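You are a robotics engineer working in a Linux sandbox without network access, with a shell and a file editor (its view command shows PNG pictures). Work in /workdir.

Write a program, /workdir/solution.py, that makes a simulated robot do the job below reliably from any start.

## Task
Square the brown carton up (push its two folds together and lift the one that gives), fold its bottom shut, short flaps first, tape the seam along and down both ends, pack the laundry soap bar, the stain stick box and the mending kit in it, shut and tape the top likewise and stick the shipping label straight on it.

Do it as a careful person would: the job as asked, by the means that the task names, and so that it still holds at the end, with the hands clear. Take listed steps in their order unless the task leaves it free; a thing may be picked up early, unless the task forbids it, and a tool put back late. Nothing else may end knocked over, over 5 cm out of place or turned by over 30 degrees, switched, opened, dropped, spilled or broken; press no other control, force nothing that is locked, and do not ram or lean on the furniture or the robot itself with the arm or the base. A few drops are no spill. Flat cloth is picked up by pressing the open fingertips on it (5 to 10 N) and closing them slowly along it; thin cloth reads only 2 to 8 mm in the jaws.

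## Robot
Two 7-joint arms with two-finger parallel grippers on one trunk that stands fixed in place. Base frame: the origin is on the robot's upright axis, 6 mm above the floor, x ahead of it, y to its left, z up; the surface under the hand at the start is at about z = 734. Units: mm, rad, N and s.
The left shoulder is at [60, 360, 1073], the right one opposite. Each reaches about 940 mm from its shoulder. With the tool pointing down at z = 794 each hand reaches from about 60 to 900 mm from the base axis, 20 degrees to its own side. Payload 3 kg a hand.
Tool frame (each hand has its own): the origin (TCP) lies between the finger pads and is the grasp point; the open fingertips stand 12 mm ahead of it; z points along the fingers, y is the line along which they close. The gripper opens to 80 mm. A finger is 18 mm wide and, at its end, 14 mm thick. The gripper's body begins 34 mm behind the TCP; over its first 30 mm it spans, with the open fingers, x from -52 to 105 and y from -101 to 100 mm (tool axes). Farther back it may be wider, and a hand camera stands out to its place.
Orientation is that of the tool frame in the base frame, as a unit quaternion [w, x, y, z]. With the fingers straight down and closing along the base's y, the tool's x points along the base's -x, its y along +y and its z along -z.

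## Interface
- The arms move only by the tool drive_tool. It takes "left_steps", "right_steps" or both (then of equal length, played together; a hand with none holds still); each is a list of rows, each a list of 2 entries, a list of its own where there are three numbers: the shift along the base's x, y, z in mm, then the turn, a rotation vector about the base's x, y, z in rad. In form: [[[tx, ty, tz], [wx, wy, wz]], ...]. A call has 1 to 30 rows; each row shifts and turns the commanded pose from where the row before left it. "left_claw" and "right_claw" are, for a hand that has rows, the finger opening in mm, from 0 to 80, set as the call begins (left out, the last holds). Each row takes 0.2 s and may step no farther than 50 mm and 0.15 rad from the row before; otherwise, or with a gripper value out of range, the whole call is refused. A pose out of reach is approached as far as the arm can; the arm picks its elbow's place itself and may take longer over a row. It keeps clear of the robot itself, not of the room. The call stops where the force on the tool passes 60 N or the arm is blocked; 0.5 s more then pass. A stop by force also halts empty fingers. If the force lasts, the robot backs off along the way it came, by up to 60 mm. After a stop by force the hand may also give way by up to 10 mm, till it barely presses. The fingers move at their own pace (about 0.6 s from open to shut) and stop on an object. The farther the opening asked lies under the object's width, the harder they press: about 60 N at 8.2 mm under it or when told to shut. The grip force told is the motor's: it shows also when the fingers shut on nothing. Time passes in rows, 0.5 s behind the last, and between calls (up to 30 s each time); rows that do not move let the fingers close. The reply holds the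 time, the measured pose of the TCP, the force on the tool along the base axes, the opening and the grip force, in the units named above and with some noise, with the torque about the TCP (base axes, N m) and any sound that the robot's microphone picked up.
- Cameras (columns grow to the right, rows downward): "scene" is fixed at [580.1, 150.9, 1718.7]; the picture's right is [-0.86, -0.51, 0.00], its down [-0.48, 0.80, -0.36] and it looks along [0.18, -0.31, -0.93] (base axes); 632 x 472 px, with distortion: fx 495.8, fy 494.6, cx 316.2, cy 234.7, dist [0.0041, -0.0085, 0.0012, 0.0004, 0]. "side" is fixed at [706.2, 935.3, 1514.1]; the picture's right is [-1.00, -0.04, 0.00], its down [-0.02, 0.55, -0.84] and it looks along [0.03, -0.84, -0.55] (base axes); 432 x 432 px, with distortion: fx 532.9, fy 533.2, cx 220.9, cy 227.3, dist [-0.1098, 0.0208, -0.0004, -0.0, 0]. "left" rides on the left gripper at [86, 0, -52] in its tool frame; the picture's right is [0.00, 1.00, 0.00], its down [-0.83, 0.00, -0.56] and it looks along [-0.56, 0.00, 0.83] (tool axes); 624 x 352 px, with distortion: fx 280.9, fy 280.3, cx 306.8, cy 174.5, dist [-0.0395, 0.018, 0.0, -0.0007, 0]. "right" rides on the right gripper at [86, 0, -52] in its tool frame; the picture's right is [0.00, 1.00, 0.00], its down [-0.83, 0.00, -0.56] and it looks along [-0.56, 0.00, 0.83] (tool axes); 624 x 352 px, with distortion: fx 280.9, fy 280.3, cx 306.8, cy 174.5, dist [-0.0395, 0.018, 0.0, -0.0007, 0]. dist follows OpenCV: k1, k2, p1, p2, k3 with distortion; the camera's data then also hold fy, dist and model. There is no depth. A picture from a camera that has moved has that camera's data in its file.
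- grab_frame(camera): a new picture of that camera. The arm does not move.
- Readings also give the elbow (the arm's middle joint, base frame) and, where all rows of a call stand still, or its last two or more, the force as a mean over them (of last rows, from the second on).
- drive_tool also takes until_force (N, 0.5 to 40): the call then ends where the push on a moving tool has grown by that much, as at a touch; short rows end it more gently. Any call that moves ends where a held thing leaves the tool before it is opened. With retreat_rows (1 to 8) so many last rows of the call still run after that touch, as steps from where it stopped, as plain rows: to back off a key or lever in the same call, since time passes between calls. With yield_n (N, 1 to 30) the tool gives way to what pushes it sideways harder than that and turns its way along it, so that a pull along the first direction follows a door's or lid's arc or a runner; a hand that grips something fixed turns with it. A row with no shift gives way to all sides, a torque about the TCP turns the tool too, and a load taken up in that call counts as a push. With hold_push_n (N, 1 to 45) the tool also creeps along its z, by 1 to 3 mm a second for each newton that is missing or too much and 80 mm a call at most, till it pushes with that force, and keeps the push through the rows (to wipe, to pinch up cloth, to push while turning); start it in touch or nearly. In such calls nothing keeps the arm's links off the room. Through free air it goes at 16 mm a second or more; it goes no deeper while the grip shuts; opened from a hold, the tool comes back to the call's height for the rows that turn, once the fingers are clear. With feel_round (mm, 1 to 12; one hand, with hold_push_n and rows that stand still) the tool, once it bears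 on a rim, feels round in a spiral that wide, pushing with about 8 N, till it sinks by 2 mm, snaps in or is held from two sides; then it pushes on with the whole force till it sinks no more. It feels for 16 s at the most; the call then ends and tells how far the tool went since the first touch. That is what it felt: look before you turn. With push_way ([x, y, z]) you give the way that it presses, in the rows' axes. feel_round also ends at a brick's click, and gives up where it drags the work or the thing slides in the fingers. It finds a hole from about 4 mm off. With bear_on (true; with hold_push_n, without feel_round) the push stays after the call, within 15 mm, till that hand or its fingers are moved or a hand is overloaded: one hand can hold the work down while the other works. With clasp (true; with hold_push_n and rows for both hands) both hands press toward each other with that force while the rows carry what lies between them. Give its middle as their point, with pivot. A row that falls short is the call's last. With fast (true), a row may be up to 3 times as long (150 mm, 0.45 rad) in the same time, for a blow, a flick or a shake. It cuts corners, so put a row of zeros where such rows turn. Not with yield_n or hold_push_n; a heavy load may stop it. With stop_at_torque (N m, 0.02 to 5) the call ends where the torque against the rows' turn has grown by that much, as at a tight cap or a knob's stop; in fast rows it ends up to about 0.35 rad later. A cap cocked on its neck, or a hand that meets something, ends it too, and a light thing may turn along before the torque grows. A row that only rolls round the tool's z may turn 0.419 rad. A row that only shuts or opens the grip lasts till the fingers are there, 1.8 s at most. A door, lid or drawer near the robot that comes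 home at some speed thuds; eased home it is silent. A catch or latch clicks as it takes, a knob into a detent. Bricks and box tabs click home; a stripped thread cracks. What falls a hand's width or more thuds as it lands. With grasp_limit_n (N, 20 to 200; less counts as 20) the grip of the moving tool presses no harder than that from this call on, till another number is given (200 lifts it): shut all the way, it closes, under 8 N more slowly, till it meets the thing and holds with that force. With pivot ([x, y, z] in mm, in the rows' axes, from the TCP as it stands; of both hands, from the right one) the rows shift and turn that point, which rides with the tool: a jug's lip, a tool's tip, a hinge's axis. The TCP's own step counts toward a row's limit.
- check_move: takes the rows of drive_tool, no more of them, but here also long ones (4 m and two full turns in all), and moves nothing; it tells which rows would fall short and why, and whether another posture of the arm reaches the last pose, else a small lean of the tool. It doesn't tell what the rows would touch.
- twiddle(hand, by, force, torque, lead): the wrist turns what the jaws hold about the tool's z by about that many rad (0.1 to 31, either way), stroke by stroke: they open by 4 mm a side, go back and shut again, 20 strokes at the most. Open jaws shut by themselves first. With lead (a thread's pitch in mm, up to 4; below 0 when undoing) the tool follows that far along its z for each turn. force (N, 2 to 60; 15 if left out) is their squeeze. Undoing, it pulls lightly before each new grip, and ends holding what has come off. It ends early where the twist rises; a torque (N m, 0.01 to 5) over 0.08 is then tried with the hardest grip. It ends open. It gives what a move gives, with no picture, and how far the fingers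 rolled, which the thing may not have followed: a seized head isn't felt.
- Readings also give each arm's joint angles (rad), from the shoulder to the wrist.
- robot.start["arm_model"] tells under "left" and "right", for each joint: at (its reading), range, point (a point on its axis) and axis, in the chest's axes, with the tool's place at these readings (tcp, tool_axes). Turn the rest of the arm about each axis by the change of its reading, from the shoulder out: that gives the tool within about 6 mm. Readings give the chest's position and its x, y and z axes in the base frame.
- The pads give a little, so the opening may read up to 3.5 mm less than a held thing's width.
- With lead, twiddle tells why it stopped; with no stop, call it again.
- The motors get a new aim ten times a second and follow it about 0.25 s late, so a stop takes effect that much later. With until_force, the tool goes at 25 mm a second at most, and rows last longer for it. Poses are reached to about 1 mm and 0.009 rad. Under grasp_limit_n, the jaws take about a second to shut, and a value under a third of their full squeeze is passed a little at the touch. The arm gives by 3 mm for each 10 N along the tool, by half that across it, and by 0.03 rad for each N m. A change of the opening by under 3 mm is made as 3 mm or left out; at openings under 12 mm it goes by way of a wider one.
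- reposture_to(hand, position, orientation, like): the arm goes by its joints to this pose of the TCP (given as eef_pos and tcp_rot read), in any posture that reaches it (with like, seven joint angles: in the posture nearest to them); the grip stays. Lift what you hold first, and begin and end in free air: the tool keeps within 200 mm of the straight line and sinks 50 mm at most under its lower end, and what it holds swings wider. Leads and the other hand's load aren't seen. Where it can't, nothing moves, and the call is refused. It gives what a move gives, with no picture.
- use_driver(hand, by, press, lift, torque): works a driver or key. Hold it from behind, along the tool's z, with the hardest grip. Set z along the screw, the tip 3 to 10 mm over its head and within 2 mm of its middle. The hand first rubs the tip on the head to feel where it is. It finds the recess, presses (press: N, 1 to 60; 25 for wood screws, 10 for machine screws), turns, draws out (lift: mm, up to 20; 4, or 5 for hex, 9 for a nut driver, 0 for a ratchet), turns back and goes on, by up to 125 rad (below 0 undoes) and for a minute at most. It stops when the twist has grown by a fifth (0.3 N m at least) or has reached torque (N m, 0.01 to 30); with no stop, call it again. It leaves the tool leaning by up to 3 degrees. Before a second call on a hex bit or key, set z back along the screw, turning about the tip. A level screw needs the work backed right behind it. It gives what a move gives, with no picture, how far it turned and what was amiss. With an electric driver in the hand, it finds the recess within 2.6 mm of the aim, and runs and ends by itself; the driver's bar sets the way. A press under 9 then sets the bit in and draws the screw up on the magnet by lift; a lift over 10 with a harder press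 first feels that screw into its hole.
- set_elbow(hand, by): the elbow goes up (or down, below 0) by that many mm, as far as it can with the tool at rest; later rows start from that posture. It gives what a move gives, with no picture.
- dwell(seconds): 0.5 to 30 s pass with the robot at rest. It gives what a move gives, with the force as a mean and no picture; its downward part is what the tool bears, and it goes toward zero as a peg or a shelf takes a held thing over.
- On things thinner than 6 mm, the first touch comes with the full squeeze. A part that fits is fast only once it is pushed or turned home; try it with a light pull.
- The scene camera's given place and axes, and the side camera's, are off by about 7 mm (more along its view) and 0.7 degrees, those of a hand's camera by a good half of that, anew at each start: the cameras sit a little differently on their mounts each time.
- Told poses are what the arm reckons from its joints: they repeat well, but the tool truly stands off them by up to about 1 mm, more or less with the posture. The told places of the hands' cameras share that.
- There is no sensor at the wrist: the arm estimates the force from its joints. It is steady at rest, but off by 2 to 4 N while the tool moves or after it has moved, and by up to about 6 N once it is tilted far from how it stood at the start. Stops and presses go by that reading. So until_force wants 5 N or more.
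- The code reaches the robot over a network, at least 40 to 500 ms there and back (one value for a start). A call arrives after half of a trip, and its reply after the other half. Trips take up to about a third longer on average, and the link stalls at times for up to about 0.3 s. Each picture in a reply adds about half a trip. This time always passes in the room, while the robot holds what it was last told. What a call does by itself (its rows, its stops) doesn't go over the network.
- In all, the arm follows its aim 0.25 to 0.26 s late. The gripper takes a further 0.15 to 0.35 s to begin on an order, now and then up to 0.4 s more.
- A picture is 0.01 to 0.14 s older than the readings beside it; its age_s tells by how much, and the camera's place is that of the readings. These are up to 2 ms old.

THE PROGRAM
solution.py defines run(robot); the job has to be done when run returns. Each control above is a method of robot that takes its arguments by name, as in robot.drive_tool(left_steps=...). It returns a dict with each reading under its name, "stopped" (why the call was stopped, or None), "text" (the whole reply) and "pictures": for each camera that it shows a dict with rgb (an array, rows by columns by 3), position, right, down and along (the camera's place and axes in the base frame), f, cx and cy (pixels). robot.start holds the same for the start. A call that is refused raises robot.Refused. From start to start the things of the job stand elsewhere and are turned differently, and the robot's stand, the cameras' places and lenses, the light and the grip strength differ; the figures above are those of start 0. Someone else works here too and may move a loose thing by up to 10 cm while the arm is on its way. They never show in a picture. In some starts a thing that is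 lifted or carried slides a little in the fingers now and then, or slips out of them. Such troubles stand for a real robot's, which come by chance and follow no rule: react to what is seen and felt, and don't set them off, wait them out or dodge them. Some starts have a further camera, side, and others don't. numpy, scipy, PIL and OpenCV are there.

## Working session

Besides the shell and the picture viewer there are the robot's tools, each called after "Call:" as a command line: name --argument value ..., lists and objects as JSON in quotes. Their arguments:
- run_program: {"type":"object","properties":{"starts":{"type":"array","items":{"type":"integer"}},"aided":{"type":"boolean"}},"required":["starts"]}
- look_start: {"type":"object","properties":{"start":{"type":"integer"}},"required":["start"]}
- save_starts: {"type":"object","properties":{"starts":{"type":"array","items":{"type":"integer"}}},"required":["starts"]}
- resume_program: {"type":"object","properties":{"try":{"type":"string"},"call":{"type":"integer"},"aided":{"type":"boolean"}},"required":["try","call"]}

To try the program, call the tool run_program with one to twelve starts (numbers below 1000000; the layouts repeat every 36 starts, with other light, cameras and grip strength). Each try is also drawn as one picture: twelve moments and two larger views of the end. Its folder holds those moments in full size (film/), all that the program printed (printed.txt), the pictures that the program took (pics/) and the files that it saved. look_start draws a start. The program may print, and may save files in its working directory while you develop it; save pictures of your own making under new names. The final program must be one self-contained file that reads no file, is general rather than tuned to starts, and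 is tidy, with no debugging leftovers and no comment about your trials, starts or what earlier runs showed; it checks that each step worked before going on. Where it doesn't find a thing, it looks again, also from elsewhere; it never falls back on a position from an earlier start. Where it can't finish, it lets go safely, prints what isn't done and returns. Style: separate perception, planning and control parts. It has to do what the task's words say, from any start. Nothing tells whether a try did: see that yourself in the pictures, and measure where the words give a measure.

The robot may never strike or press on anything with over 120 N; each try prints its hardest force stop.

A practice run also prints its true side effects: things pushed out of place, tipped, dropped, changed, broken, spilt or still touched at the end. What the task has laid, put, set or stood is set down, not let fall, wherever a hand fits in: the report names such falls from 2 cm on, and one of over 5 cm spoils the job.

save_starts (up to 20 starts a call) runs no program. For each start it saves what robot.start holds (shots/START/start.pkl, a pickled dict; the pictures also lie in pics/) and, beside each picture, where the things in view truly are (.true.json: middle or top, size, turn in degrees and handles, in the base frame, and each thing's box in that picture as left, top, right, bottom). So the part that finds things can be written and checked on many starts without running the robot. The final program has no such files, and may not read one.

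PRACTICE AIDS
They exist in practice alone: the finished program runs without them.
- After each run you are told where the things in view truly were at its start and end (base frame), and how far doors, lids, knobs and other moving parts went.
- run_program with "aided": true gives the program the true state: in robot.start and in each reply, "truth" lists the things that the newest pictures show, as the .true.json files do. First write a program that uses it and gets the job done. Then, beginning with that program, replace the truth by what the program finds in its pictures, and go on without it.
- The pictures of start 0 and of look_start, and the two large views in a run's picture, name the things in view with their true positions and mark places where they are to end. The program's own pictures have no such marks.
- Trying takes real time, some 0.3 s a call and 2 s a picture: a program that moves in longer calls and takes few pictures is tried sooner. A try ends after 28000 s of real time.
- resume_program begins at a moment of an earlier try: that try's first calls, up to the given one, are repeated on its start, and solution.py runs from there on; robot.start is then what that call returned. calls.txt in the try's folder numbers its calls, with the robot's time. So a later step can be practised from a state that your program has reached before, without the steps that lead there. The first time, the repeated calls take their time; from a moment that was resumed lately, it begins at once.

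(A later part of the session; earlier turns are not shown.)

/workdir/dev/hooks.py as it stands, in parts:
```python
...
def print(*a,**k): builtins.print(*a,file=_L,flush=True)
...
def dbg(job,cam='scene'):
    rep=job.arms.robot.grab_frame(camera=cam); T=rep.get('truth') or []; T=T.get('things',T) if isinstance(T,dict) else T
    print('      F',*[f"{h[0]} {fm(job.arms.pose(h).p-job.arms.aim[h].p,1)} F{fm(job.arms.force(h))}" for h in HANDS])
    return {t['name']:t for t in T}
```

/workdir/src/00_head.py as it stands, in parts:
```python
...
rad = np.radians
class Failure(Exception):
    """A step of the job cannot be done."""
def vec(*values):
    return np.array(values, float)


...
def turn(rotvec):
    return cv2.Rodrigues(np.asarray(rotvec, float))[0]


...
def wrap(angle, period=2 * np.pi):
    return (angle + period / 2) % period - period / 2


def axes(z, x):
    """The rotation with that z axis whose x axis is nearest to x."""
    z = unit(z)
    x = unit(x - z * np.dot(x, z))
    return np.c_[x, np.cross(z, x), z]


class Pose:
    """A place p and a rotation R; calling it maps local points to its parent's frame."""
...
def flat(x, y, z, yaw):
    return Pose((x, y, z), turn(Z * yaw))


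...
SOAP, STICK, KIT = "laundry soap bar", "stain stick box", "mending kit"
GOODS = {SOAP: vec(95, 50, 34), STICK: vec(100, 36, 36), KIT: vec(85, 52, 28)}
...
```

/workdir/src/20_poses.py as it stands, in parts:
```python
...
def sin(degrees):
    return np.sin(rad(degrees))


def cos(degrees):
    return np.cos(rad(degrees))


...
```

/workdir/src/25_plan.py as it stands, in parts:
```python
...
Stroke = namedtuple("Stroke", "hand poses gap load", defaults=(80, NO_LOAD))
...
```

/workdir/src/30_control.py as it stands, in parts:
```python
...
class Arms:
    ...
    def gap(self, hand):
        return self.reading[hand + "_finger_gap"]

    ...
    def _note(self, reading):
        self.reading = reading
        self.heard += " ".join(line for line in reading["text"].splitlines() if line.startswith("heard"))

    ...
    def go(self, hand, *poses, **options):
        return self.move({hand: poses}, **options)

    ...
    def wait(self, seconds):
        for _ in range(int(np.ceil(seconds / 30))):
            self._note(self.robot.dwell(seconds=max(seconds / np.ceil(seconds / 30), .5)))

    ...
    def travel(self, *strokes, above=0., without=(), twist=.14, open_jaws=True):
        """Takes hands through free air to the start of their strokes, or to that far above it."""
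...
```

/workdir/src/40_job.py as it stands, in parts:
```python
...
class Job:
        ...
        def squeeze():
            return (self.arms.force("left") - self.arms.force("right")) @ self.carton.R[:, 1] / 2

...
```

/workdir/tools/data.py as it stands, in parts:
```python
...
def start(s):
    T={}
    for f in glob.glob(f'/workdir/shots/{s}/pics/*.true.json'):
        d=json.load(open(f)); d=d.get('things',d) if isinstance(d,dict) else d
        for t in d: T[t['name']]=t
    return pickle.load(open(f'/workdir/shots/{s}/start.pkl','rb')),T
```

Call:
run_program --starts '[74,146,218]' --aided true

```text
start 74: the program ran to its end; ended at 13 s after 9 calls; force stops 0; side effects: pc stick broken; picture: runs/045_start74/film.png
truly, at the start (base frame, mm): brown carton middle [602.0, -132.0, 735.0], turned -84.0 degrees; laundry soap bar middle [576.0, 73.0, 750.0], turned 175.0 degrees; brown carton inside top [557.0, -137.0, 821.0], turned -84.0 degrees; stain stick box middle [439.0, 116.0, 751.0], turned -74.0 degrees; mending kit middle [608.0, 188.0, 747.0], turned -167.0 degrees; shipping label middle [728.0, 148.0, 808.0], turned -100.0 degrees; brown carton back wall middle [618.0, -301.0, 744.0], turned to 178.0 degrees (shut 90.0, open 0.0); brown carton back bottom flap middle [525.0, -310.0, 744.0], turned to 0.0 degrees (shut 90.0, open 0.0); brown carton right wall middle [622.0, -336.0, 738.0], turned to 2.0 degrees (shut 90.0, open 0.0); brown carton back top flap middle [712.0, -292.0, 744.0], turned to 0.0 degrees (shut 90.0, open 0.0); brown carton left wall middle [598.0, -97.0, 741.0], turned to 2.0 degrees (shut 90.0, open 0.0); brown carton front bottom flap middle [508.0, -141.0, 735.0], turned to 0.0 degrees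 (shut 90.0, open 0.0); brown carton right bottom flap middle [532.0, -345.0, 738.0], turned to -0.0 degrees (shut 90.0, open 0.0); brown carton left bottom flap middle [509.0, -106.0, 741.0], turned to 0.0 degrees (shut 90.0, open 0.0); brown carton front top flap middle [695.0, -123.0, 735.0], turned to 0.0 degrees (shut 90.0, open 0.0); brown carton right top flap middle [711.0, -327.0, 738.0], turned to -0.0 degrees (shut 90.0, open 0.0)
truly, at the end (base frame, mm): brown carton middle [602.0, -132.0, 735.0], turned -84.0 degrees; laundry soap bar middle [576.0, 73.0, 750.0], turned 175.0 degrees; brown carton inside top [557.0, -137.0, 821.0], turned -84.0 degrees; stain stick box middle [439.0, 116.0, 751.0], turned -74.0 degrees; mending kit middle [608.0, 188.0, 747.0], turned -167.0 degrees; shipping label middle [728.0, 148.0, 808.0], turned -100.0 degrees; brown carton left bottom flap middle [509.0, -106.0, 741.0], turned to 0.0 degrees (shut 90.0, open 0.0); brown carton front bottom flap middle [508.0, -141.0, 735.0], turned to 0.0 degrees (shut 90.0, open 0.0); brown carton left wall middle [598.0, -97.0, 741.0], turned to 2.0 degrees (shut 90.0, open 0.0); brown carton back wall middle [618.0, -301.0, 744.0], turned to 178.0 degrees (shut 90.0, open 0.0); brown carton back bottom flap middle [525.0, -310.0, 744.0], turned to 0.0 degrees (shut 90.0, open 0.0); brown carton left top flap middle [688.0, -88.0, 741.0], turned to 0.0 degrees (shut 90.0, open 0.0); brown carton right wall middle [622.0, -336.0, 738.0], turned to 2.0 degrees (shut 90.0, open 0.0); brown carton back top flap middle [712.0, -292.0, 744.0], turned to 0.0 degrees (shut 90.0, open 0.0); label feeder middle [754.0, 144.0, 770.0], turned -100.0 degrees; brown carton right bottom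 flap middle [532.0, -345.0, 738.0], turned to -0.0 degrees (shut 90.0, open 0.0)
truly, parts that move: brown carton back wall turns from 90 (shut) to 0 (open) degrees: 178 at the start, 178 to 178 on the way, 178 at the end; brown carton back bottom flap turns from 90 (shut) to 0 (open) degrees: 0 at the start, 0 to 0 on the way, 0 at the end; brown carton right wall turns from 90 (shut) to 0 (open) degrees: 2 at the start, 2 to 2 on the way, 2 at the end; brown carton back top flap turns from 90 (shut) to 0 (open) degrees: 0 at the start, 0 to 0 on the way, 0 at the end; brown carton left wall turns from 90 (shut) to 0 (open) degrees: 2 at the start, 2 to 2 on the way, 2 at the end; brown carton front bottom flap turns from 90 (shut) to 0 (open) degrees: 0 at the start, 0 to 0 on the way, 0 at the end; brown carton right bottom flap turns from 90 (shut) to 0 (open) degrees: -0 at the start, -0 to -0 on the way, -0 at the end; brown carton left bottom flap turns from 90 (shut) to 0 (open) degrees: 0 at the start, 0 to 0 on the way, 0 at the end
FAILED step 0 call 9: Stopped stopped in row 3 (left hand): the held thing left the tool; the commanded pose is now the measured one sim 13s real 9s

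start 146: the program ran to its end; ended at 67 s after 36 calls; force stops 0; side effects: pc stick is still touched; picture: runs/045_start146/film.png
truly, at the start (base frame, mm): brown carton middle [602.0, -132.0, 735.0], turned -84.0 degrees; laundry soap bar middle [576.0, 73.0, 750.0], turned 175.0 degrees; brown carton inside top [557.0, -137.0, 821.0], turned -84.0 degrees; stain stick box middle [439.0, 116.0, 751.0], turned -74.0 degrees; mending kit middle [608.0, 188.0, 747.0], turned -167.0 degrees; shipping label middle [728.0, 148.0, 808.0], turned -100.0 degrees; brown carton back bottom flap middle [525.0, -310.0, 744.0], turned to 0.0 degrees (shut 90.0, open 0.0); brown carton front bottom flap middle [508.0, -141.0, 735.0], turned to 0.0 degrees (shut 90.0, open 0.0); label feeder middle [754.0, 144.0, 770.0], turned -100.0 degrees; brown carton left bottom flap middle [509.0, -106.0, 741.0], turned to 0.0 degrees (shut 90.0, open 0.0); brown carton back wall middle [618.0, -301.0, 744.0], turned to 178.0 degrees (shut 90.0, open 0.0); brown carton left wall middle [598.0, -97.0, 741.0], turned to 2.0 degrees (shut 90.0, open 0.0); brown carton back top flap middle [712.0, -292.0, 744.0], turned to 0.0 degrees (shut 90.0, open 0.0); brown carton front top flap middle [695.0, -123.0, 735.0], turned to 0.0 degrees (shut 90.0, open 0.0); brown carton left top flap middle [688.0, -88.0, 741.0], turned to 0.0 degrees (shut 90.0, open 0.0)
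truly, at the end (base frame, mm): brown carton middle [602.0, -132.0, 735.0], turned -84.0 degrees; laundry soap bar middle [576.0, 73.0, 750.0], turned 175.0 degrees; brown carton inside top [557.0, -137.0, 821.0], turned -84.0 degrees; stain stick box middle [427.0, 57.0, 751.0], turned -75.0 degrees; mending kit middle [608.0, 188.0, 747.0], turned -167.0 degrees; shipping label middle [728.0, 148.0, 808.0], turned -100.0 degrees; brown carton left bottom flap middle [509.0, -106.0, 741.0], turned to 0.0 degrees (shut 90.0, open 0.0); brown carton front bottom flap middle [508.0, -141.0, 735.0], turned to 0.0 degrees (shut 90.0, open 0.0); brown carton left wall middle [598.0, -97.0, 741.0], turned to 2.0 degrees (shut 90.0, open 0.0); brown carton left top flap middle [688.0, -88.0, 741.0], turned to 0.0 degrees (shut 90.0, open 0.0); brown carton front top flap middle [695.0, -123.0, 735.0], turned to 0.0 degrees (shut 90.0, open 0.0); brown carton back bottom flap middle [525.0, -310.0, 744.0], turned to 0.0 degrees (shut 90.0, open 0.0); label feeder middle [754.0, 144.0, 770.0], turned -100.0 degrees; brown carton back wall middle [618.0, -301.0, 744.0], turned to 178.0 degrees (shut 90.0, open 0.0); brown carton back top flap middle [712.0, -292.0, 744.0], turned to 0.0 degrees (shut 90.0, open 0.0)
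truly, parts that move: brown carton back bottom flap turns from 90 (shut) to 0 (open) degrees: 0 at the start, 0 to 0 on the way, 0 at the end; brown carton front bottom flap turns from 90 (shut) to 0 (open) degrees: 0 at the start, 0 to 0 on the way, 0 at the end; brown carton left bottom flap turns from 90 (shut) to 0 (open) degrees: 0 at the start, 0 to 0 on the way, 0 at the end; brown carton back wall turns from 90 (shut) to 0 (open) degrees: 178 at the start, 178 to 178 on the way, 178 at the end; brown carton left wall turns from 90 (shut) to 0 (open) degrees: 2 at the start, 2 to 2 on the way, 2 at the end; brown carton back top flap turns from 90 (shut) to 0 (open) degrees: 0 at the start, 0 to 0 on the way, 0 at the end; brown carton front top flap turns from 90 (shut) to 0 (open) degrees: 0 at the start, 0 to 0 on the way, 0 at the end; brown carton left top flap turns from 90 (shut) to 0 (open) degrees: 0 at the start, 0 to 0 on the way, 0 at the end
FAILED step 0 call 36: Stopped stopped in row 3 (left hand): the held thing left the tool; the commanded pose is now the measured one sim 67s real 66s

start 218: the program ran to its end; ended at 97 s after 63 calls; force stops 0; side effects: pc kit is still touched; pc label feed is still touched; picture: runs/045_start218/film.png
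truly, at the start (base frame, mm): brown carton middle [602.0, -132.0, 735.0], turned -84.0 degrees; laundry soap bar middle [576.0, 73.0, 750.0], turned 175.0 degrees; brown carton inside top [557.0, -137.0, 821.0], turned -84.0 degrees; stain stick box middle [439.0, 116.0, 751.0], turned -74.0 degrees; mending kit middle [608.0, 188.0, 747.0], turned -167.0 degrees; shipping label middle [728.0, 148.0, 808.0], turned -100.0 degrees; brown carton back bottom flap middle [525.0, -310.0, 744.0], turned to 0.0 degrees (shut 90.0, open 0.0); brown carton back wall middle [618.0, -301.0, 744.0], turned to 178.0 degrees (shut 90.0, open 0.0); label feeder middle [754.0, 144.0, 770.0], turned -100.0 degrees; brown carton right bottom flap middle [532.0, -345.0, 738.0], turned to -0.0 degrees (shut 90.0, open 0.0); brown carton right wall middle [622.0, -336.0, 738.0], turned to 2.0 degrees (shut 90.0, open 0.0); brown carton front bottom flap middle [508.0, -141.0, 735.0], turned to 0.0 degrees (shut 90.0, open 0.0); brown carton back top flap middle [712.0, -292.0, 744.0], turned to 0.0 degrees (shut 90.0, open 0.0); brown carton left bottom flap middle [509.0, -106.0, 741.0], turned to 0.0 degrees (shut 90.0, open 0.0); brown carton right top flap middle [711.0, -327.0, 738.0], turned to -0.0 degrees (shut 90.0, open 0.0); brown carton left wall middle [598.0, -97.0, 741.0], turned to 2.0 degrees (shut 90.0, open 0.0)
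truly, at the end (base frame, mm): brown carton middle [602.0, -132.0, 735.0], turned -84.0 degrees; laundry soap bar middle [576.0, 73.0, 750.0], turned 175.0 degrees; brown carton inside top [557.0, -137.0, 821.0], turned -84.0 degrees; stain stick box middle [438.0, 116.0, 751.0], turned -74.0 degrees; mending kit middle [664.0, 264.0, 748.0], turned -166.0 degrees; shipping label middle [728.0, 148.0, 808.0], turned -100.0 degrees; label feeder middle [754.0, 144.0, 770.0], turned -100.0 degrees; brown carton back bottom flap middle [525.0, -310.0, 744.0], turned to 0.0 degrees (shut 90.0, open 0.0); brown carton back wall middle [618.0, -301.0, 744.0], turned to 178.0 degrees (shut 90.0, open 0.0); brown carton right bottom flap middle [532.0, -345.0, 738.0], turned to -0.0 degrees (shut 90.0, open 0.0); brown carton right wall middle [622.0, -336.0, 738.0], turned to 2.0 degrees (shut 90.0, open 0.0); brown carton front bottom flap middle [508.0, -141.0, 735.0], turned to 0.0 degrees (shut 90.0, open 0.0); brown carton left top flap middle [688.0, -88.0, 741.0], turned to 0.0 degrees (shut 90.0, open 0.0); brown carton back top flap middle [712.0, -292.0, 744.0], turned to 0.0 degrees (shut 90.0, open 0.0); brown carton left bottom flap middle [509.0, -106.0, 741.0], turned to 0.0 degrees (shut 90.0, open 0.0); brown carton right top flap middle [711.0, -327.0, 738.0], turned to -0.0 degrees (shut 90.0, open 0.0)
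truly, parts that move: brown carton back bottom flap turns from 90 (shut) to 0 (open) degrees: 0 at the start, 0 to 0 on the way, 0 at the end; brown carton back wall turns from 90 (shut) to 0 (open) degrees: 178 at the start, 178 to 178 on the way, 178 at the end; brown carton right bottom flap turns from 90 (shut) to 0 (open) degrees: -0 at the start, -0 to -0 on the way, -0 at the end; brown carton right wall turns from 90 (shut) to 0 (open) degrees: 2 at the start, 2 to 2 on the way, 2 at the end; brown carton front bottom flap turns from 90 (shut) to 0 (open) degrees: 0 at the start, 0 to 0 on the way, 0 at the end; brown carton back top flap turns from 90 (shut) to 0 (open) degrees: 0 at the start, 0 to 0 on the way, 0 at the end; brown carton left bottom flap turns from 90 (shut) to 0 (open) degrees: 0 at the start, 0 to 0 on the way, 0 at the end; brown carton right top flap turns from 90 (shut) to 0 (open) degrees: -0 at the start, -0 to -0 on the way, -0 at the end
FAILED step 0 call 63: Stopped stopped in row 3 (left hand): the held thing left the tool; the commanded pose is now the measured one sim 97s real 98s
```

```bash
cd /workdir; for d in runs/045*; do echo $d; grep -h -E "^PH|FAILED" $d/log.txt | cut -c1-220; done
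```

```text
runs/045_start146
PH stain 35.0 38.1/0.1 35.7/2.3 35.7/2.6 35.7/2.2 35.7/2.4 35.7/1.9 tilt 16 
PH stain 35.0 38.8/0.1 35.4/3.2 35.4/3.6 35.4/3.8 35.4/3.7 35.4/3.4 tilt 0 
PH stain 34.5 38.4/0.1 35.4/4.8 35.4/4.2 35.4/4.4 35.4/4.5 35.4/3.8 tilt 0 
FAILED step 0 call 36: Stopped stopped in row 3 (left hand): the held thing left the tool; the commanded pose is now the measured one
runs/045_start218
PH stain 35.0 38.1/0.1 36.0/5.4 36.0/5.6 36.0/5.2 36.0/5.5 36.0/5.5 tilt 0 
PH stain 35.0 37.8/0.1 36.0/5.1 36.0/5.8 36.0/5.0 36.0/5.4 36.0/5.4 tilt 0 
PH stain 34.5 37.8/0.0 36.0/7.8 36.0/7.9 36.0/7.7 36.0/7.5 36.0/7.7 tilt 0 
PH stain 34.0 36.0/7.8 36.0/7.8 36.0/8.0 36.0/7.9 36.0/7.6 36.0/8.2 tilt 0 
PH stain 33.5 36.0/7.7 36.0/10.7 36.0/10.8 36.0/10.4 36.0/11.1 36.0/10.9 tilt 0 
FAILED step 0 call 63: Stopped stopped in row 3 (left hand): the held thing left the tool; the commanded pose is now the measured one
runs/045_start74
FAILED step 0 call 9: Stopped stopped in row 3 (left hand): the held thing left the tool; the commanded pose is now the measured one
```

```bash
cd /workdir; cut -c1-230 runs/045_start74/log.txt | head -12; echo; cut -c1-200 runs/045_start146/log.txt | grep -E "^\[(5|6|7|8|9|10|3[3-6])\]"; echo;  cut -c1-200 runs/045_start218/log.txt | grep -E "^\[(6[0-3])\]"; sed -n 8,12p runs/045_start74/calls.txt | cut -c1-250; sed -n 8,12p runs/045_start218/calls.txt | cut -c1-250
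```

```text
=== STEP 0 x call 0 real 0s cpu 1s
[1] 4s travel<_x  |l 444,95,857 F0,1,1 g56.0 q0.4,0.2,0.2,2.6,0.9,0.2,-1.5
[2] 4s travel<_x  |l 444,95,857 F0,1,2 g56.0 q0.4,0.2,0.2,2.6,0.9,0.2,-1.5
[3] 6s _x  |l 444,95,787 F-1,3,1 g56.0
[4] 7s _x  |l 444,95,856 F-3,3,-1 g56.0
[5] dbg<_x PIC left carto:602,-132,735/-84 soap:576,73,750/175 stick:439,116,751/-74 kit:608,188,747/-167 label:728,148,808/-100 bw=178 lw=2 rw=2
      F l -1.1,0.0,-0.5 F-3,3,-1 r 0.2,0.0,-0.3 F1,2,1
[6] 8s _x  |l 445,94,807 F-2,2,1 g56.0
[7] 10s _x  |l 445,95,757 F-4,1,1 g56.0
[8] 12s jaws<_x  |l 445,95,757 F-4,1,1 g38.1
[9] 13s jaws<_x  |l 445,95,757 F-4,1,0 g31.4/18.3 q0.3,0.5,0.4,2.4,1.5,0.0,-2.2 heard: crack stopped in row 3 (left hand): the held thing left the tool; the commanded pose is now the measured one
FAILED step 0 call 9: Stopped stopped in row 3 (left hand): the held thing left the tool; the commanded pose is now the measured one

[5] dbg<_x PIC left carto:602,-132,735/-84 soap:576,73,750/175 stick:427,57,751/-75 kit:608,188,747/-167 label:728,148,808/-100 feede:754,144,770/-100 bw=178 lw=2
[6] 11s _x  |l 433,36,807 F-1,-0,2 g56.1
[7] 14s _x  |l 433,36,757 F1,1,1 g56.1
[8] 16s jaws<_x  |l 433,36,757 F1,0,0 g38.1
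[9] 17s jaws<_x  |l 433,36,757 F0,0,1 g35.7/2.3
[10] 19s wait<_x dwell |l 433,36,757 F0,-0,1 g35.7/2.6 |r 480,-246,1063 F-1,2,-1 g79.9
[33] dbg<_x PIC left carto:602,-132,735/-84 soap:576,73,750/175 stick:426,57,770/-75 kit:608,188,747/-167 label:728,148,808/-100 feede:754,144,770/-100 bw=178 lw=2
[34] 64s _x  |l 433,36,758 F0,-1,-0 g35.4/4.2
[35] 66s jaws<_x  |l 433,35,758 F-0,-1,0 g35.4/4.0
[36] 67s jaws<_x  |l 433,35,758 F1,-1,2 g33.7/2.4 q0.2,0.6,0.6,2.4,1.0,-0.1,-1.7 stopped in row 3 (left hand): the held thing left the tool; the commanded pose is now the measured one

[60] 91s _x  |l 684,273,798 F-0,-0,1 g71.9
[61] 93s _x  |l 687,271,769 F-10,0,34 g71.9
[62] 95s jaws<_x  |l 688,271,768 F-10,1,34 g53.9
[63] 97s jaws<_x  |l 688,269,768 F2,-1,0 g52.1/4.4 q0.4,0.7,-0.2,1.9,0.4,0.5,0.1 stopped in row 3 (left hand): the held thing left the tool; the commanded pose is now the measured one
8 11.8 s drive_tool
9 13.2 s drive_tool
8 11.8 s drive_tool
9 13.6 s drive_tool
10 14.7 s dwell
11 15.8 s dwell
12 16.9 s dwell
```

```bash
cd /workdir; cat > dev/x3.py <<'E'
def _x(self):
    arms=self.arms; hand='left'; sc=self.scene; robot=arms.robot
    T0={t['name']:t for t in (lambda T:T.get('things',T) if isinstance(T,dict) else T)(arms.robot.start['truth'])}
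    sc.table=T0[STICK]['centre'][2]-18
    def where(name,T):
        t=T[name]; y=rad(t['yaw']); c=rad(100 if name==STICK else 190); y=wrap(y-c,np.pi)+c
        return flat(t['centre'][0],t['centre'][1],sc.table,y)
    def show(): return f'{arms.gap(hand)}/{arms.squeeze(hand):.1f}'
    def claw(g,lim=None,n=1):
        k={} if lim is None else {'grasp_limit_n':lim}
        t=arms.reading['time']; arms._note(robot.drive_tool(left_steps=[[[0,0,0],[0,0,0]]]*n,left_claw=float(g),**k)); return f"{show()}({arms.reading['time']-t:.1f})"
    name=SOAP
    L,W,H=GOODS[name]; T=T0; off=0; lean=0
    G=lambda: where(name,T)@Pose((-off,0,H-12),axes(vec(-sin(lean),0,-cos(lean)),X))
    arms.travel(Stroke(hand,[G()],W+20),above=100); arms.go(hand,G()+30*Z); arms.go(hand,G()+100*Z); T=dbg(self,hand); arms.go(hand,G()+50*Z)
    arms.go(hand,G(),step=8,rest=1)
    claw(W+1)
    for lim in (None,20,30):
        for back in (3,6):
            for depth in (0,.3,.6,.9,1.2,2):
                claw(80,None if lim is None else 200); a=claw(W-depth+back); b=claw(W-depth,lim); arms.wait(.5); c=show(); arms.wait(2); d=show()
                print('PH',lim,W-depth,a,b,c,d)
    claw(80,200)
    raise Failure('x')
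Job.steps=lambda self:[('x',lambda:_x(self))]
E
./build extra=dev/x3.py
```

```text
(no output)
```

Call:
run_program --starts '[74,146]' --aided true

```text
start 74: the program ran to its end; ended at 288 s after 189 calls; force stops 0; side effects: none; picture: runs/046_start74/film.png
truly, at the start (base frame, mm): brown carton middle [602.0, -132.0, 735.0], turned -84.0 degrees; laundry soap bar middle [576.0, 73.0, 750.0], turned 175.0 degrees; brown carton inside top [557.0, -137.0, 821.0], turned -84.0 degrees; stain stick box middle [439.0, 116.0, 751.0], turned -74.0 degrees; mending kit middle [608.0, 188.0, 747.0], turned -167.0 degrees; shipping label middle [728.0, 148.0, 808.0], turned -100.0 degrees; brown carton back wall middle [618.0, -301.0, 744.0], turned to 178.0 degrees (shut 90.0, open 0.0); brown carton back bottom flap middle [525.0, -310.0, 744.0], turned to 0.0 degrees (shut 90.0, open 0.0); brown carton right wall middle [622.0, -336.0, 738.0], turned to 2.0 degrees (shut 90.0, open 0.0); brown carton back top flap middle [712.0, -292.0, 744.0], turned to 0.0 degrees (shut 90.0, open 0.0); brown carton left wall middle [598.0, -97.0, 741.0], turned to 2.0 degrees (shut 90.0, open 0.0); brown carton front bottom flap middle [508.0, -141.0, 735.0], turned to 0.0 degrees (shut 90.0, open 0.0); brown carton right bottom flap middle [532.0, -345.0, 738.0], turned to -0.0 degrees (shut 90.0, open 0.0); brown carton left bottom flap middle [509.0, -106.0, 741.0], turned to 0.0 degrees (shut 90.0, open 0.0); brown carton front top flap middle [695.0, -123.0, 735.0], turned to 0.0 degrees (shut 90.0, open 0.0); brown carton right top flap middle [711.0, -327.0, 738.0], turned to -0.0 degrees (shut 90.0, open 0.0)
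truly, at the end (base frame, mm): brown carton middle [602.0, -132.0, 735.0], turned -84.0 degrees; laundry soap bar middle [576.0, 73.0, 750.0], turned 175.0 degrees; brown carton inside top [557.0, -137.0, 821.0], turned -84.0 degrees; stain stick box middle [439.0, 116.0, 751.0], turned -74.0 degrees; mending kit middle [608.0, 188.0, 747.0], turned -167.0 degrees; shipping label middle [728.0, 148.0, 808.0], turned -100.0 degrees; brown carton left wall middle [598.0, -97.0, 741.0], turned to 2.0 degrees (shut 90.0, open 0.0); brown carton left bottom flap middle [509.0, -106.0, 741.0], turned to 0.0 degrees (shut 90.0, open 0.0); label feeder middle [754.0, 144.0, 770.0], turned -100.0 degrees; brown carton left top flap middle [688.0, -88.0, 741.0], turned to 0.0 degrees (shut 90.0, open 0.0); brown carton front bottom flap middle [508.0, -141.0, 735.0], turned to 0.0 degrees (shut 90.0, open 0.0); brown carton front top flap middle [695.0, -123.0, 735.0], turned to 0.0 degrees (shut 90.0, open 0.0); brown carton back wall middle [618.0, -301.0, 744.0], turned to 178.0 degrees (shut 90.0, open 0.0); brown carton back bottom flap middle [525.0, -310.0, 744.0], turned to 0.0 degrees (shut 90.0, open 0.0); brown carton right wall middle [622.0, -336.0, 738.0], turned to 2.0 degrees (shut 90.0, open 0.0); brown carton back top flap middle [712.0, -292.0, 744.0], turned to 0.0 degrees (shut 90.0, open 0.0)
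truly, parts that move: brown carton back wall turns from 90 (shut) to 0 (open) degrees: 178 at the start, 178 to 178 on the way, 178 at the end; brown carton back bottom flap turns from 90 (shut) to 0 (open) degrees: 0 at the start, 0 to 0 on the way, 0 at the end; brown carton right wall turns from 90 (shut) to 0 (open) degrees: 2 at the start, 2 to 2 on the way, 2 at the end; brown carton back top flap turns from 90 (shut) to 0 (open) degrees: 0 at the start, 0 to 0 on the way, 0 at the end; brown carton left wall turns from 90 (shut) to 0 (open) degrees: 2 at the start, 2 to 2 on the way, 2 at the end; brown carton front bottom flap turns from 90 (shut) to 0 (open) degrees: 0 at the start, 0 to 0 on the way, 0 at the end; brown carton right bottom flap turns from 90 (shut) to 0 (open) degrees: -0 at the start, -0 to -0 on the way, -0 at the end; brown carton left bottom flap turns from 90 (shut) to 0 (open) degrees: 0 at the start, 0 to 0 on the way, 0 at the end
FAILED step 0 call 189: Failure x sim 288s real 249s

start 146: the program ran to its end; ended at 8 s after 5 calls; force stops 0; side effects: none; picture: runs/046_start146/film.png
truly, at the start (base frame, mm): brown carton middle [602.0, -132.0, 735.0], turned -84.0 degrees; laundry soap bar middle [576.0, 73.0, 750.0], turned 175.0 degrees; brown carton inside top [557.0, -137.0, 821.0], turned -84.0 degrees; stain stick box middle [439.0, 116.0, 751.0], turned -74.0 degrees; mending kit middle [608.0, 188.0, 747.0], turned -167.0 degrees; shipping label middle [728.0, 148.0, 808.0], turned -100.0 degrees; brown carton back bottom flap middle [525.0, -310.0, 744.0], turned to 0.0 degrees (shut 90.0, open 0.0); brown carton front bottom flap middle [508.0, -141.0, 735.0], turned to 0.0 degrees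 (shut 90.0, open 0.0); label feeder middle [754.0, 144.0, 770.0], turned -100.0 degrees; brown carton left bottom flap middle [509.0, -106.0, 741.0], turned to 0.0 degrees (shut 90.0, open 0.0); brown carton back wall middle [618.0, -301.0, 744.0], turned to 178.0 degrees (shut 90.0, open 0.0); brown carton left wall middle [598.0, -97.0, 741.0], turned to 2.0 degrees (shut 90.0, open 0.0); brown carton back top flap middle [712.0, -292.0, 744.0], turned to 0.0 degrees (shut 90.0, open 0.0); brown carton front top flap middle [695.0, -123.0, 735.0], turned to 0.0 degrees (shut 90.0, open 0.0); brown carton left top flap middle [688.0, -88.0, 741.0], turned to 0.0 degrees (shut 90.0, open 0.0)
truly, at the end (base frame, mm): brown carton middle [602.0, -132.0, 735.0], turned -84.0 degrees; laundry soap bar middle [576.0, 73.0, 750.0], turned 175.0 degrees; brown carton inside top [557.0, -137.0, 821.0], turned -84.0 degrees; stain stick box middle [439.0, 116.0, 751.0], turned -74.0 degrees; mending kit middle [608.0, 188.0, 747.0], turned -167.0 degrees; shipping label middle [728.0, 148.0, 808.0], turned -100.0 degrees; brown carton left wall middle [598.0, -97.0, 741.0], turned to 2.0 degrees (shut 90.0, open 0.0); label feeder middle [754.0, 144.0, 770.0], turned -100.0 degrees; brown carton left bottom flap middle [509.0, -106.0, 741.0], turned to 0.0 degrees (shut 90.0, open 0.0); brown carton left top flap middle [688.0, -88.0, 741.0], turned to 0.0 degrees (shut 90.0, open 0.0); brown carton front bottom flap middle [508.0, -141.0, 735.0], turned to 0.0 degrees (shut 90.0, open 0.0); brown carton front top flap middle [695.0, -123.0, 735.0], turned to 0.0 degrees (shut 90.0, open 0.0); brown carton back bottom flap middle [525.0, -310.0, 744.0], turned to 0.0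 degrees (shut 90.0, open 0.0); brown carton back wall middle [618.0, -301.0, 744.0], turned to 178.0 degrees (shut 90.0, open 0.0); brown carton back top flap middle [712.0, -292.0, 744.0], turned to 0.0 degrees (shut 90.0, open 0.0); leaflet middle [977.0, -57.0, 865.0], turned -91.0 degrees
truly, parts that move: brown carton back bottom flap turns from 90 (shut) to 0 (open) degrees: 0 at the start, 0 to 0 on the way, 0 at the end; brown carton front bottom flap turns from 90 (shut) to 0 (open) degrees: 0 at the start, 0 to 0 on the way, 0 at the end; brown carton left bottom flap turns from 90 (shut) to 0 (open) degrees: 0 at the start, 0 to 0 on the way, 0 at the end; brown carton back wall turns from 90 (shut) to 0 (open) degrees: 178 at the start, 178 to 178 on the way, 178 at the end; brown carton left wall turns from 90 (shut) to 0 (open) degrees: 2 at the start, 2 to 2 on the way, 2 at the end; brown carton back top flap turns from 90 (shut) to 0 (open) degrees: 0 at the start, 0 to 0 on the way, 0 at the end; brown carton front top flap turns from 90 (shut) to 0 (open) degrees: 0 at the start, 0 to 0 on the way, 0 at the end; brown carton left top flap turns from 90 (shut) to 0 (open) degrees: 0 at the start, 0 to 0 on the way, 0 at the end
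FAILED step 0 call 5: IndexError list index out of range sim 7s real 5s
```

```bash
cd /workdir; paste <(grep -h -E "^PH|FAILED" runs/046_start74/log.txt | cut -c4-) <(grep -h -E "^PH|FAILED" runs/046_start146/log.txt | cut -d' ' -f4-)
```

```text
None 50.0 53.0/0.0(1.2) 50.1/0.4(1.4) 50.1/0.7 50.1/0.6	call 5: IndexError list index out of range
None 49.7 53.0/0.1(1.2) 50.1/0.1(1.4) 50.1/0.2 50.1/0.0	
None 49.4 52.0/0.1(1.2) 50.1/18.7(1.4) 50.1/18.3 50.1/18.4	
None 49.1 52.0/0.0(1.2) 49.9/18.7(1.4) 49.9/18.4 49.9/18.0	
None 48.8 52.0/0.0(1.2) 49.9/18.4(1.4) 49.9/18.7 49.9/18.4	
None 48.0 51.0/0.1(1.2) 49.9/18.5(1.4) 49.9/18.7 49.9/18.7	
None 50.0 56.0/0.1(1.3) 50.1/0.3(1.0) 50.1/0.2 50.1/0.1	
None 49.7 56.0/0.2(1.2) 50.1/0.1(1.1) 50.1/0.2 50.1/0.0	
None 49.4 55.0/0.1(1.2) 49.9/18.6(1.5) 49.9/18.2 49.9/18.6	
None 49.1 55.0/0.1(1.3) 49.9/18.5(1.5) 49.9/18.4 49.9/19.1	
None 48.8 55.0/0.0(1.3) 49.9/18.9(1.5) 49.9/18.5 49.9/18.4	
None 48.0 54.1/0.1(1.3) 49.9/17.9(1.5) 49.9/18.2 49.9/19.0	
20 50.0 53.0/0.1(1.3) 49.9/0.1(1.4) 49.9/0.4 49.9/0.0	
20 49.7 53.0/0.0(1.2) 49.9/0.1(1.4) 49.9/0.2 49.9/0.2	
20 49.4 52.0/0.1(1.2) 49.9/18.6(1.4) 49.9/18.5 49.9/18.9	
20 49.1 52.0/0.0(1.3) 49.9/18.7(1.4) 49.9/18.4 49.9/19.1	
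20 48.8 52.0/0.1(1.3) 49.9/18.5(1.3) 49.9/18.9 49.9/18.3	
20 48.0 51.0/0.1(1.3) 49.9/18.8(1.3) 49.9/18.6 49.9/18.5	
20 50.0 56.0/0.1(1.3) 49.9/0.5(1.0) 49.9/0.2 49.9/0.3	
20 49.7 56.0/0.2(1.3) 49.9/0.1(1.2) 49.9/0.3 49.9/0.7	
20 49.4 55.0/0.1(1.2) 49.9/15.2(1.1) 49.9/18.6 49.9/18.8	
20 49.1 55.0/0.0(1.3) 49.9/18.2(1.4) 49.9/18.6 49.9/18.8	
20 48.8 55.0/0.2(1.3) 49.9/18.5(1.5) 49.9/18.6 49.9/18.8	
20 48.0 54.1/0.1(1.3) 49.9/18.3(1.5) 49.9/18.8 49.9/18.3	
30 50.0 53.0/0.1(1.4) 50.1/0.0(1.5) 50.1/0.2 50.1/0.1	
30 49.7 53.0/0.1(1.3) 50.1/0.2(1.3) 50.1/0.6 50.1/0.3	
30 49.4 52.0/0.1(1.2) 49.9/15.7(1.5) 49.9/18.6 49.9/18.7	
30 49.1 52.0/0.1(1.2) 49.9/18.6(1.4) 49.9/18.6 49.9/18.8	
30 48.8 52.0/0.1(1.3) 49.9/18.9(1.4) 49.9/18.8 49.9/18.5	
30 48.0 51.0/0.0(1.1) 49.9/18.3(1.3) 49.9/18.3 49.9/18.7	
30 50.0 56.0/0.1(1.3) 49.9/0.5(1.1) 49.9/0.0 49.9/0.1	
30 49.7 56.0/0.1(1.1) 49.9/0.7(1.1) 49.9/0.9 49.9/0.5	
30 49.4 55.0/0.0(1.4) 49.9/18.8(1.1) 49.9/18.6 49.9/18.5	
30 49.1 55.0/0.1(1.3) 49.9/19.0(1.1) 49.9/18.4 49.9/18.4	
30 48.8 55.0/0.1(1.2) 49.9/18.8(1.0) 49.9/18.6 49.9/19.2	
30 48.0 54.1/0.1(1.4) 49.9/18.4(1.5) 49.9/18.8 49.9/18.7	
LED step 0 call 189: Failure x	
```

```bash
cd /workdir
cat > dev/x3.py <<'E'
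def _x(self):
    arms=self.arms; hand='left'; sc=self.scene; robot=arms.robot
    T0={t['name']:t for t in (lambda T:T.get('things',T) if isinstance(T,dict) else T)(arms.robot.start['truth'])}
    sc.table=T0[STICK]['centre'][2]-18
    def where(name,T):
        t=T[name]; y=rad(t['yaw']); c=rad(100 if name==STICK else 190); y=wrap(y-c,np.pi)+c
        return flat(t['centre'][0],t['centre'][1],sc.table,y)
    def show(): return f'{arms.gap(hand)}'+(f'/{arms.squeeze(hand):.1f}' if arms.squeeze(hand)>.3 else '')
    def claw(g,lim=200,dz=0):
        arms._note(robot.drive_tool(left_steps=[[[0,0,dz],[0,0,0]]],left_claw=float(g),grasp_limit_n=lim)); return show()
    print('PH long',*[claw(g) for g in (80,14,76,14,76,14,76,14,76,0,76,0,76)])
    for lim in (200,60,40,30):
        o=[]
        for k in range(6):
            claw(80); claw(0,lim,(-1)**k); o.append(claw(60))
        print('PH int',lim,*o)
    name=SOAP
    L,W,H=GOODS[name]; T=T0
    G=lambda dy=0,yaw=0,roll=0: where(name,T)@Pose((0,dy,H-6),turn(Z*rad(yaw))@turn(X*rad(roll))@axes(-Z,X))
    claw(80)
    arms.travel(Stroke(hand,[G()],W+20),above=100); arms.go(hand,G()+30*Z); arms.go(hand,G()+100*Z); T=dbg(self,hand); arms.go(hand,G()+50*Z)
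    arms.go(hand,G(),step=8,rest=1)
    for a,asks in (((4,0,0),(W+1,)),((0,0,0),(W,)),((0,2,0),(W,)),((0,-2,0),(W,)),((0,5,0),(W,)),((0,-5,0),(W+1,)),((0,-5,1),(W,W,W)),((0,-5,2),(W,W,W)),((0,-5,4),(W,W))):
        claw(80); arms.go(hand,G(*a),rest=2); o=[]
        for ask in asks: o+=[claw(W+10),claw(ask)]; arms.wait(.5); o.append(show())
        print('PH',a,*o)
    claw(80,200)
    raise Failure('x')
Job.steps=lambda self:[('x',lambda:_x(self))]
E
./build extra=dev/x3.py; tail -14 runs/046_start146/log.txt | cut -c1-200
```

```text
  File "solution.py", line 1893, in _x
    arms.travel(Stroke(hand,[G()],W+20),above=100); arms.go(hand,G()+30*Z); arms.go(hand,G()+100*Z); T=dbg(self,hand); arms.go(hand,G()+50*Z)
                                                                                                       ~~~^^^^^^^^^^^
  File "solution.py", line 1987, in dbg
    rep=job.arms.robot.grab_frame(camera=cam); T=rep.get('truth') or []; T=T.get('things',T) if isinstance(T,dict) else T
  File "solution.py", line 1938, in call
    print(f'[{s.n}] {w} PIC {h}',_truth(T)); return rep
                                 ~~~~~~^^^
  File "solution.py", line 1924, in _truth
    elif not n.startswith('brown carton '): o.append(f"{n.split()[1][:5]}:{fm(t['centre'])}/{t['yaw']:.0f}"+(f"/t{t['tilt']:.0f}" if t.get('tilt',0)>2 else ''))
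                                                        ~~~~~~~~~^^^
IndexError: list index out of range

AIM {'left': (array([576.,  73., 855.]), array([ 0.33,  0.45,  0.18,  2.07, -0.13,  0.63,  0.51])), 'right': (array([ 479.6, -245.5, 1062.7]), array([ 0.12, -0.33,  0.14,  2.44,  0.05,  1.03,  0.22]))
```

Call:
run_program --starts '[74]' --aided true

```text
start 74: the program ran to its end; ended at 206 s after 154 calls; force stops 0; side effects: none; picture: runs/047_start74/film.png
truly, at the start (base frame, mm): brown carton middle [602.0, -132.0, 735.0], turned -84.0 degrees; laundry soap bar middle [576.0, 73.0, 750.0], turned 175.0 degrees; brown carton inside top [557.0, -137.0, 821.0], turned -84.0 degrees; stain stick box middle [439.0, 116.0, 751.0], turned -74.0 degrees; mending kit middle [608.0, 188.0, 747.0], turned -167.0 degrees; shipping label middle [728.0, 148.0, 808.0], turned -100.0 degrees; brown carton back wall middle [618.0, -301.0, 744.0], turned to 178.0 degrees (shut 90.0, open 0.0); brown carton back bottom flap middle [525.0, -310.0, 744.0], turned to 0.0 degrees (shut 90.0, open 0.0); brown carton right wall middle [622.0, -336.0, 738.0], turned to 2.0 degrees (shut 90.0, open 0.0); brown carton back top flap middle [712.0, -292.0, 744.0], turned to 0.0 degrees (shut 90.0, open 0.0); brown carton left wall middle [598.0, -97.0, 741.0], turned to 2.0 degrees (shut 90.0, open 0.0); brown carton front bottom flap middle [508.0, -141.0, 735.0], turned to 0.0 degrees (shut 90.0, open 0.0); brown carton right bottom flap middle [532.0, -345.0, 738.0], turned to -0.0 degrees (shut 90.0, open 0.0); brown carton left bottom flap middle [509.0, -106.0, 741.0], turned to 0.0 degrees (shut 90.0, open 0.0); brown carton front top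 flap middle [695.0, -123.0, 735.0], turned to 0.0 degrees (shut 90.0, open 0.0); brown carton right top flap middle [711.0, -327.0, 738.0], turned to -0.0 degrees (shut 90.0, open 0.0)
truly, at the end (base frame, mm): brown carton middle [602.0, -132.0, 735.0], turned -84.0 degrees; laundry soap bar middle [576.0, 73.0, 750.0], turned 174.0 degrees; brown carton inside top [557.0, -137.0, 821.0], turned -84.0 degrees; stain stick box middle [439.0, 116.0, 751.0], turned -74.0 degrees; mending kit middle [608.0, 188.0, 747.0], turned -167.0 degrees; shipping label middle [728.0, 148.0, 808.0], turned -100.0 degrees; brown carton left wall middle [598.0, -97.0, 741.0], turned to 2.0 degrees (shut 90.0, open 0.0); brown carton left bottom flap middle [509.0, -106.0, 741.0], turned to 0.0 degrees (shut 90.0, open 0.0); label feeder middle [754.0, 144.0, 770.0], turned -100.0 degrees; brown carton left top flap middle [688.0, -88.0, 741.0], turned to 0.0 degrees (shut 90.0, open 0.0); brown carton front bottom flap middle [508.0, -141.0, 735.0], turned to 0.0 degrees (shut 90.0, open 0.0); brown carton front top flap middle [695.0, -123.0, 735.0], turned to 0.0 degrees (shut 90.0, open 0.0); brown carton back wall middle [618.0, -301.0, 744.0], turned to 178.0 degrees (shut 90.0, open 0.0); brown carton back bottom flap middle [525.0, -310.0, 744.0], turned to 0.0 degrees (shut 90.0, open 0.0); brown carton right wall middle [622.0, -336.0, 738.0], turned to 2.0 degrees (shut 90.0, open 0.0); brown carton back top flap middle [712.0, -292.0, 744.0], turned to 0.0 degrees (shut 90.0, open 0.0)
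truly, parts that move: brown carton back wall turns from 90 (shut) to 0 (open) degrees: 178 at the start, 178 to 178 on the way, 178 at the end; brown carton back bottom flap turns from 90 (shut) to 0 (open) degrees: 0 at the start, 0 to 0 on the way, 0 at the end; brown carton right wall turns from 90 (shut) to 0 (open) degrees: 2 at the start, 2 to 2 on the way, 2 at the end; brown carton back top flap turns from 90 (shut) to 0 (open) degrees: 0 at the start, 0 to 0 on the way, 0 at the end; brown carton left wall turns from 90 (shut) to 0 (open) degrees: 2 at the start, 2 to 2 on the way, 2 at the end; brown carton front bottom flap turns from 90 (shut) to 0 (open) degrees: 0 at the start, 0 to 0 on the way, 0 at the end; brown carton right bottom flap turns from 90 (shut) to 0 (open) degrees: -0 at the start, -0 to -0 on the way, -0 at the end; brown carton left bottom flap turns from 90 (shut) to 0 (open) degrees: 0 at the start, 0 to 0 on the way, 0 at the end
FAILED step 0 call 154: Failure x sim 206s real 123s
```

```bash
cd /workdir; grep -h -E "^PH|FAILED" runs/047*/log.txt
```

```text
PH long 80.0 14.4 75.8 13.6 76.2 14.1 76.2 13.4 76.5 0.0/23.9 75.5 0.0/20.8 76.3
PH int 200 60.0 60.3 60.2 59.5 59.8 60.2
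PH int 60 60.2 60.2 60.2 60.3 60.3 60.5
PH int 40 60.3 59.7 60.2 59.7 60.2 60.3
PH int 30 60.3 60.0 59.7 60.2 60.2 59.8
PH (4, 0, 0) 59.8 50.9 50.9
PH (0, 0, 0) 59.8 50.1/0.4 50.1/0.5
PH (0, 2, 0) 60.0 50.2/30.0 50.2/29.7
PH (0, -2, 0) 60.0 49.9/30.6 49.9/30.7
PH (0, 5, 0) 60.0 51.5/17.9 51.5/18.6
PH (0, -5, 0) 60.0 51.2/29.7 51.0/30.0
PH (0, -5, 1) 60.0 51.4/17.4 51.4/18.5 60.3 51.4/17.6 51.4/17.7 60.3 51.4/17.8 51.4/17.4
PH (0, -5, 2) 60.0 51.4/17.0 51.4/18.1 60.5 51.4/18.4 51.4/17.6 60.5 51.4/17.9 51.4/18.0
PH (0, -5, 4) 60.0 51.7/18.8 51.7/18.1 59.7 51.7/17.6 51.7/17.3
FAILED step 0 call 154: Failure x
```

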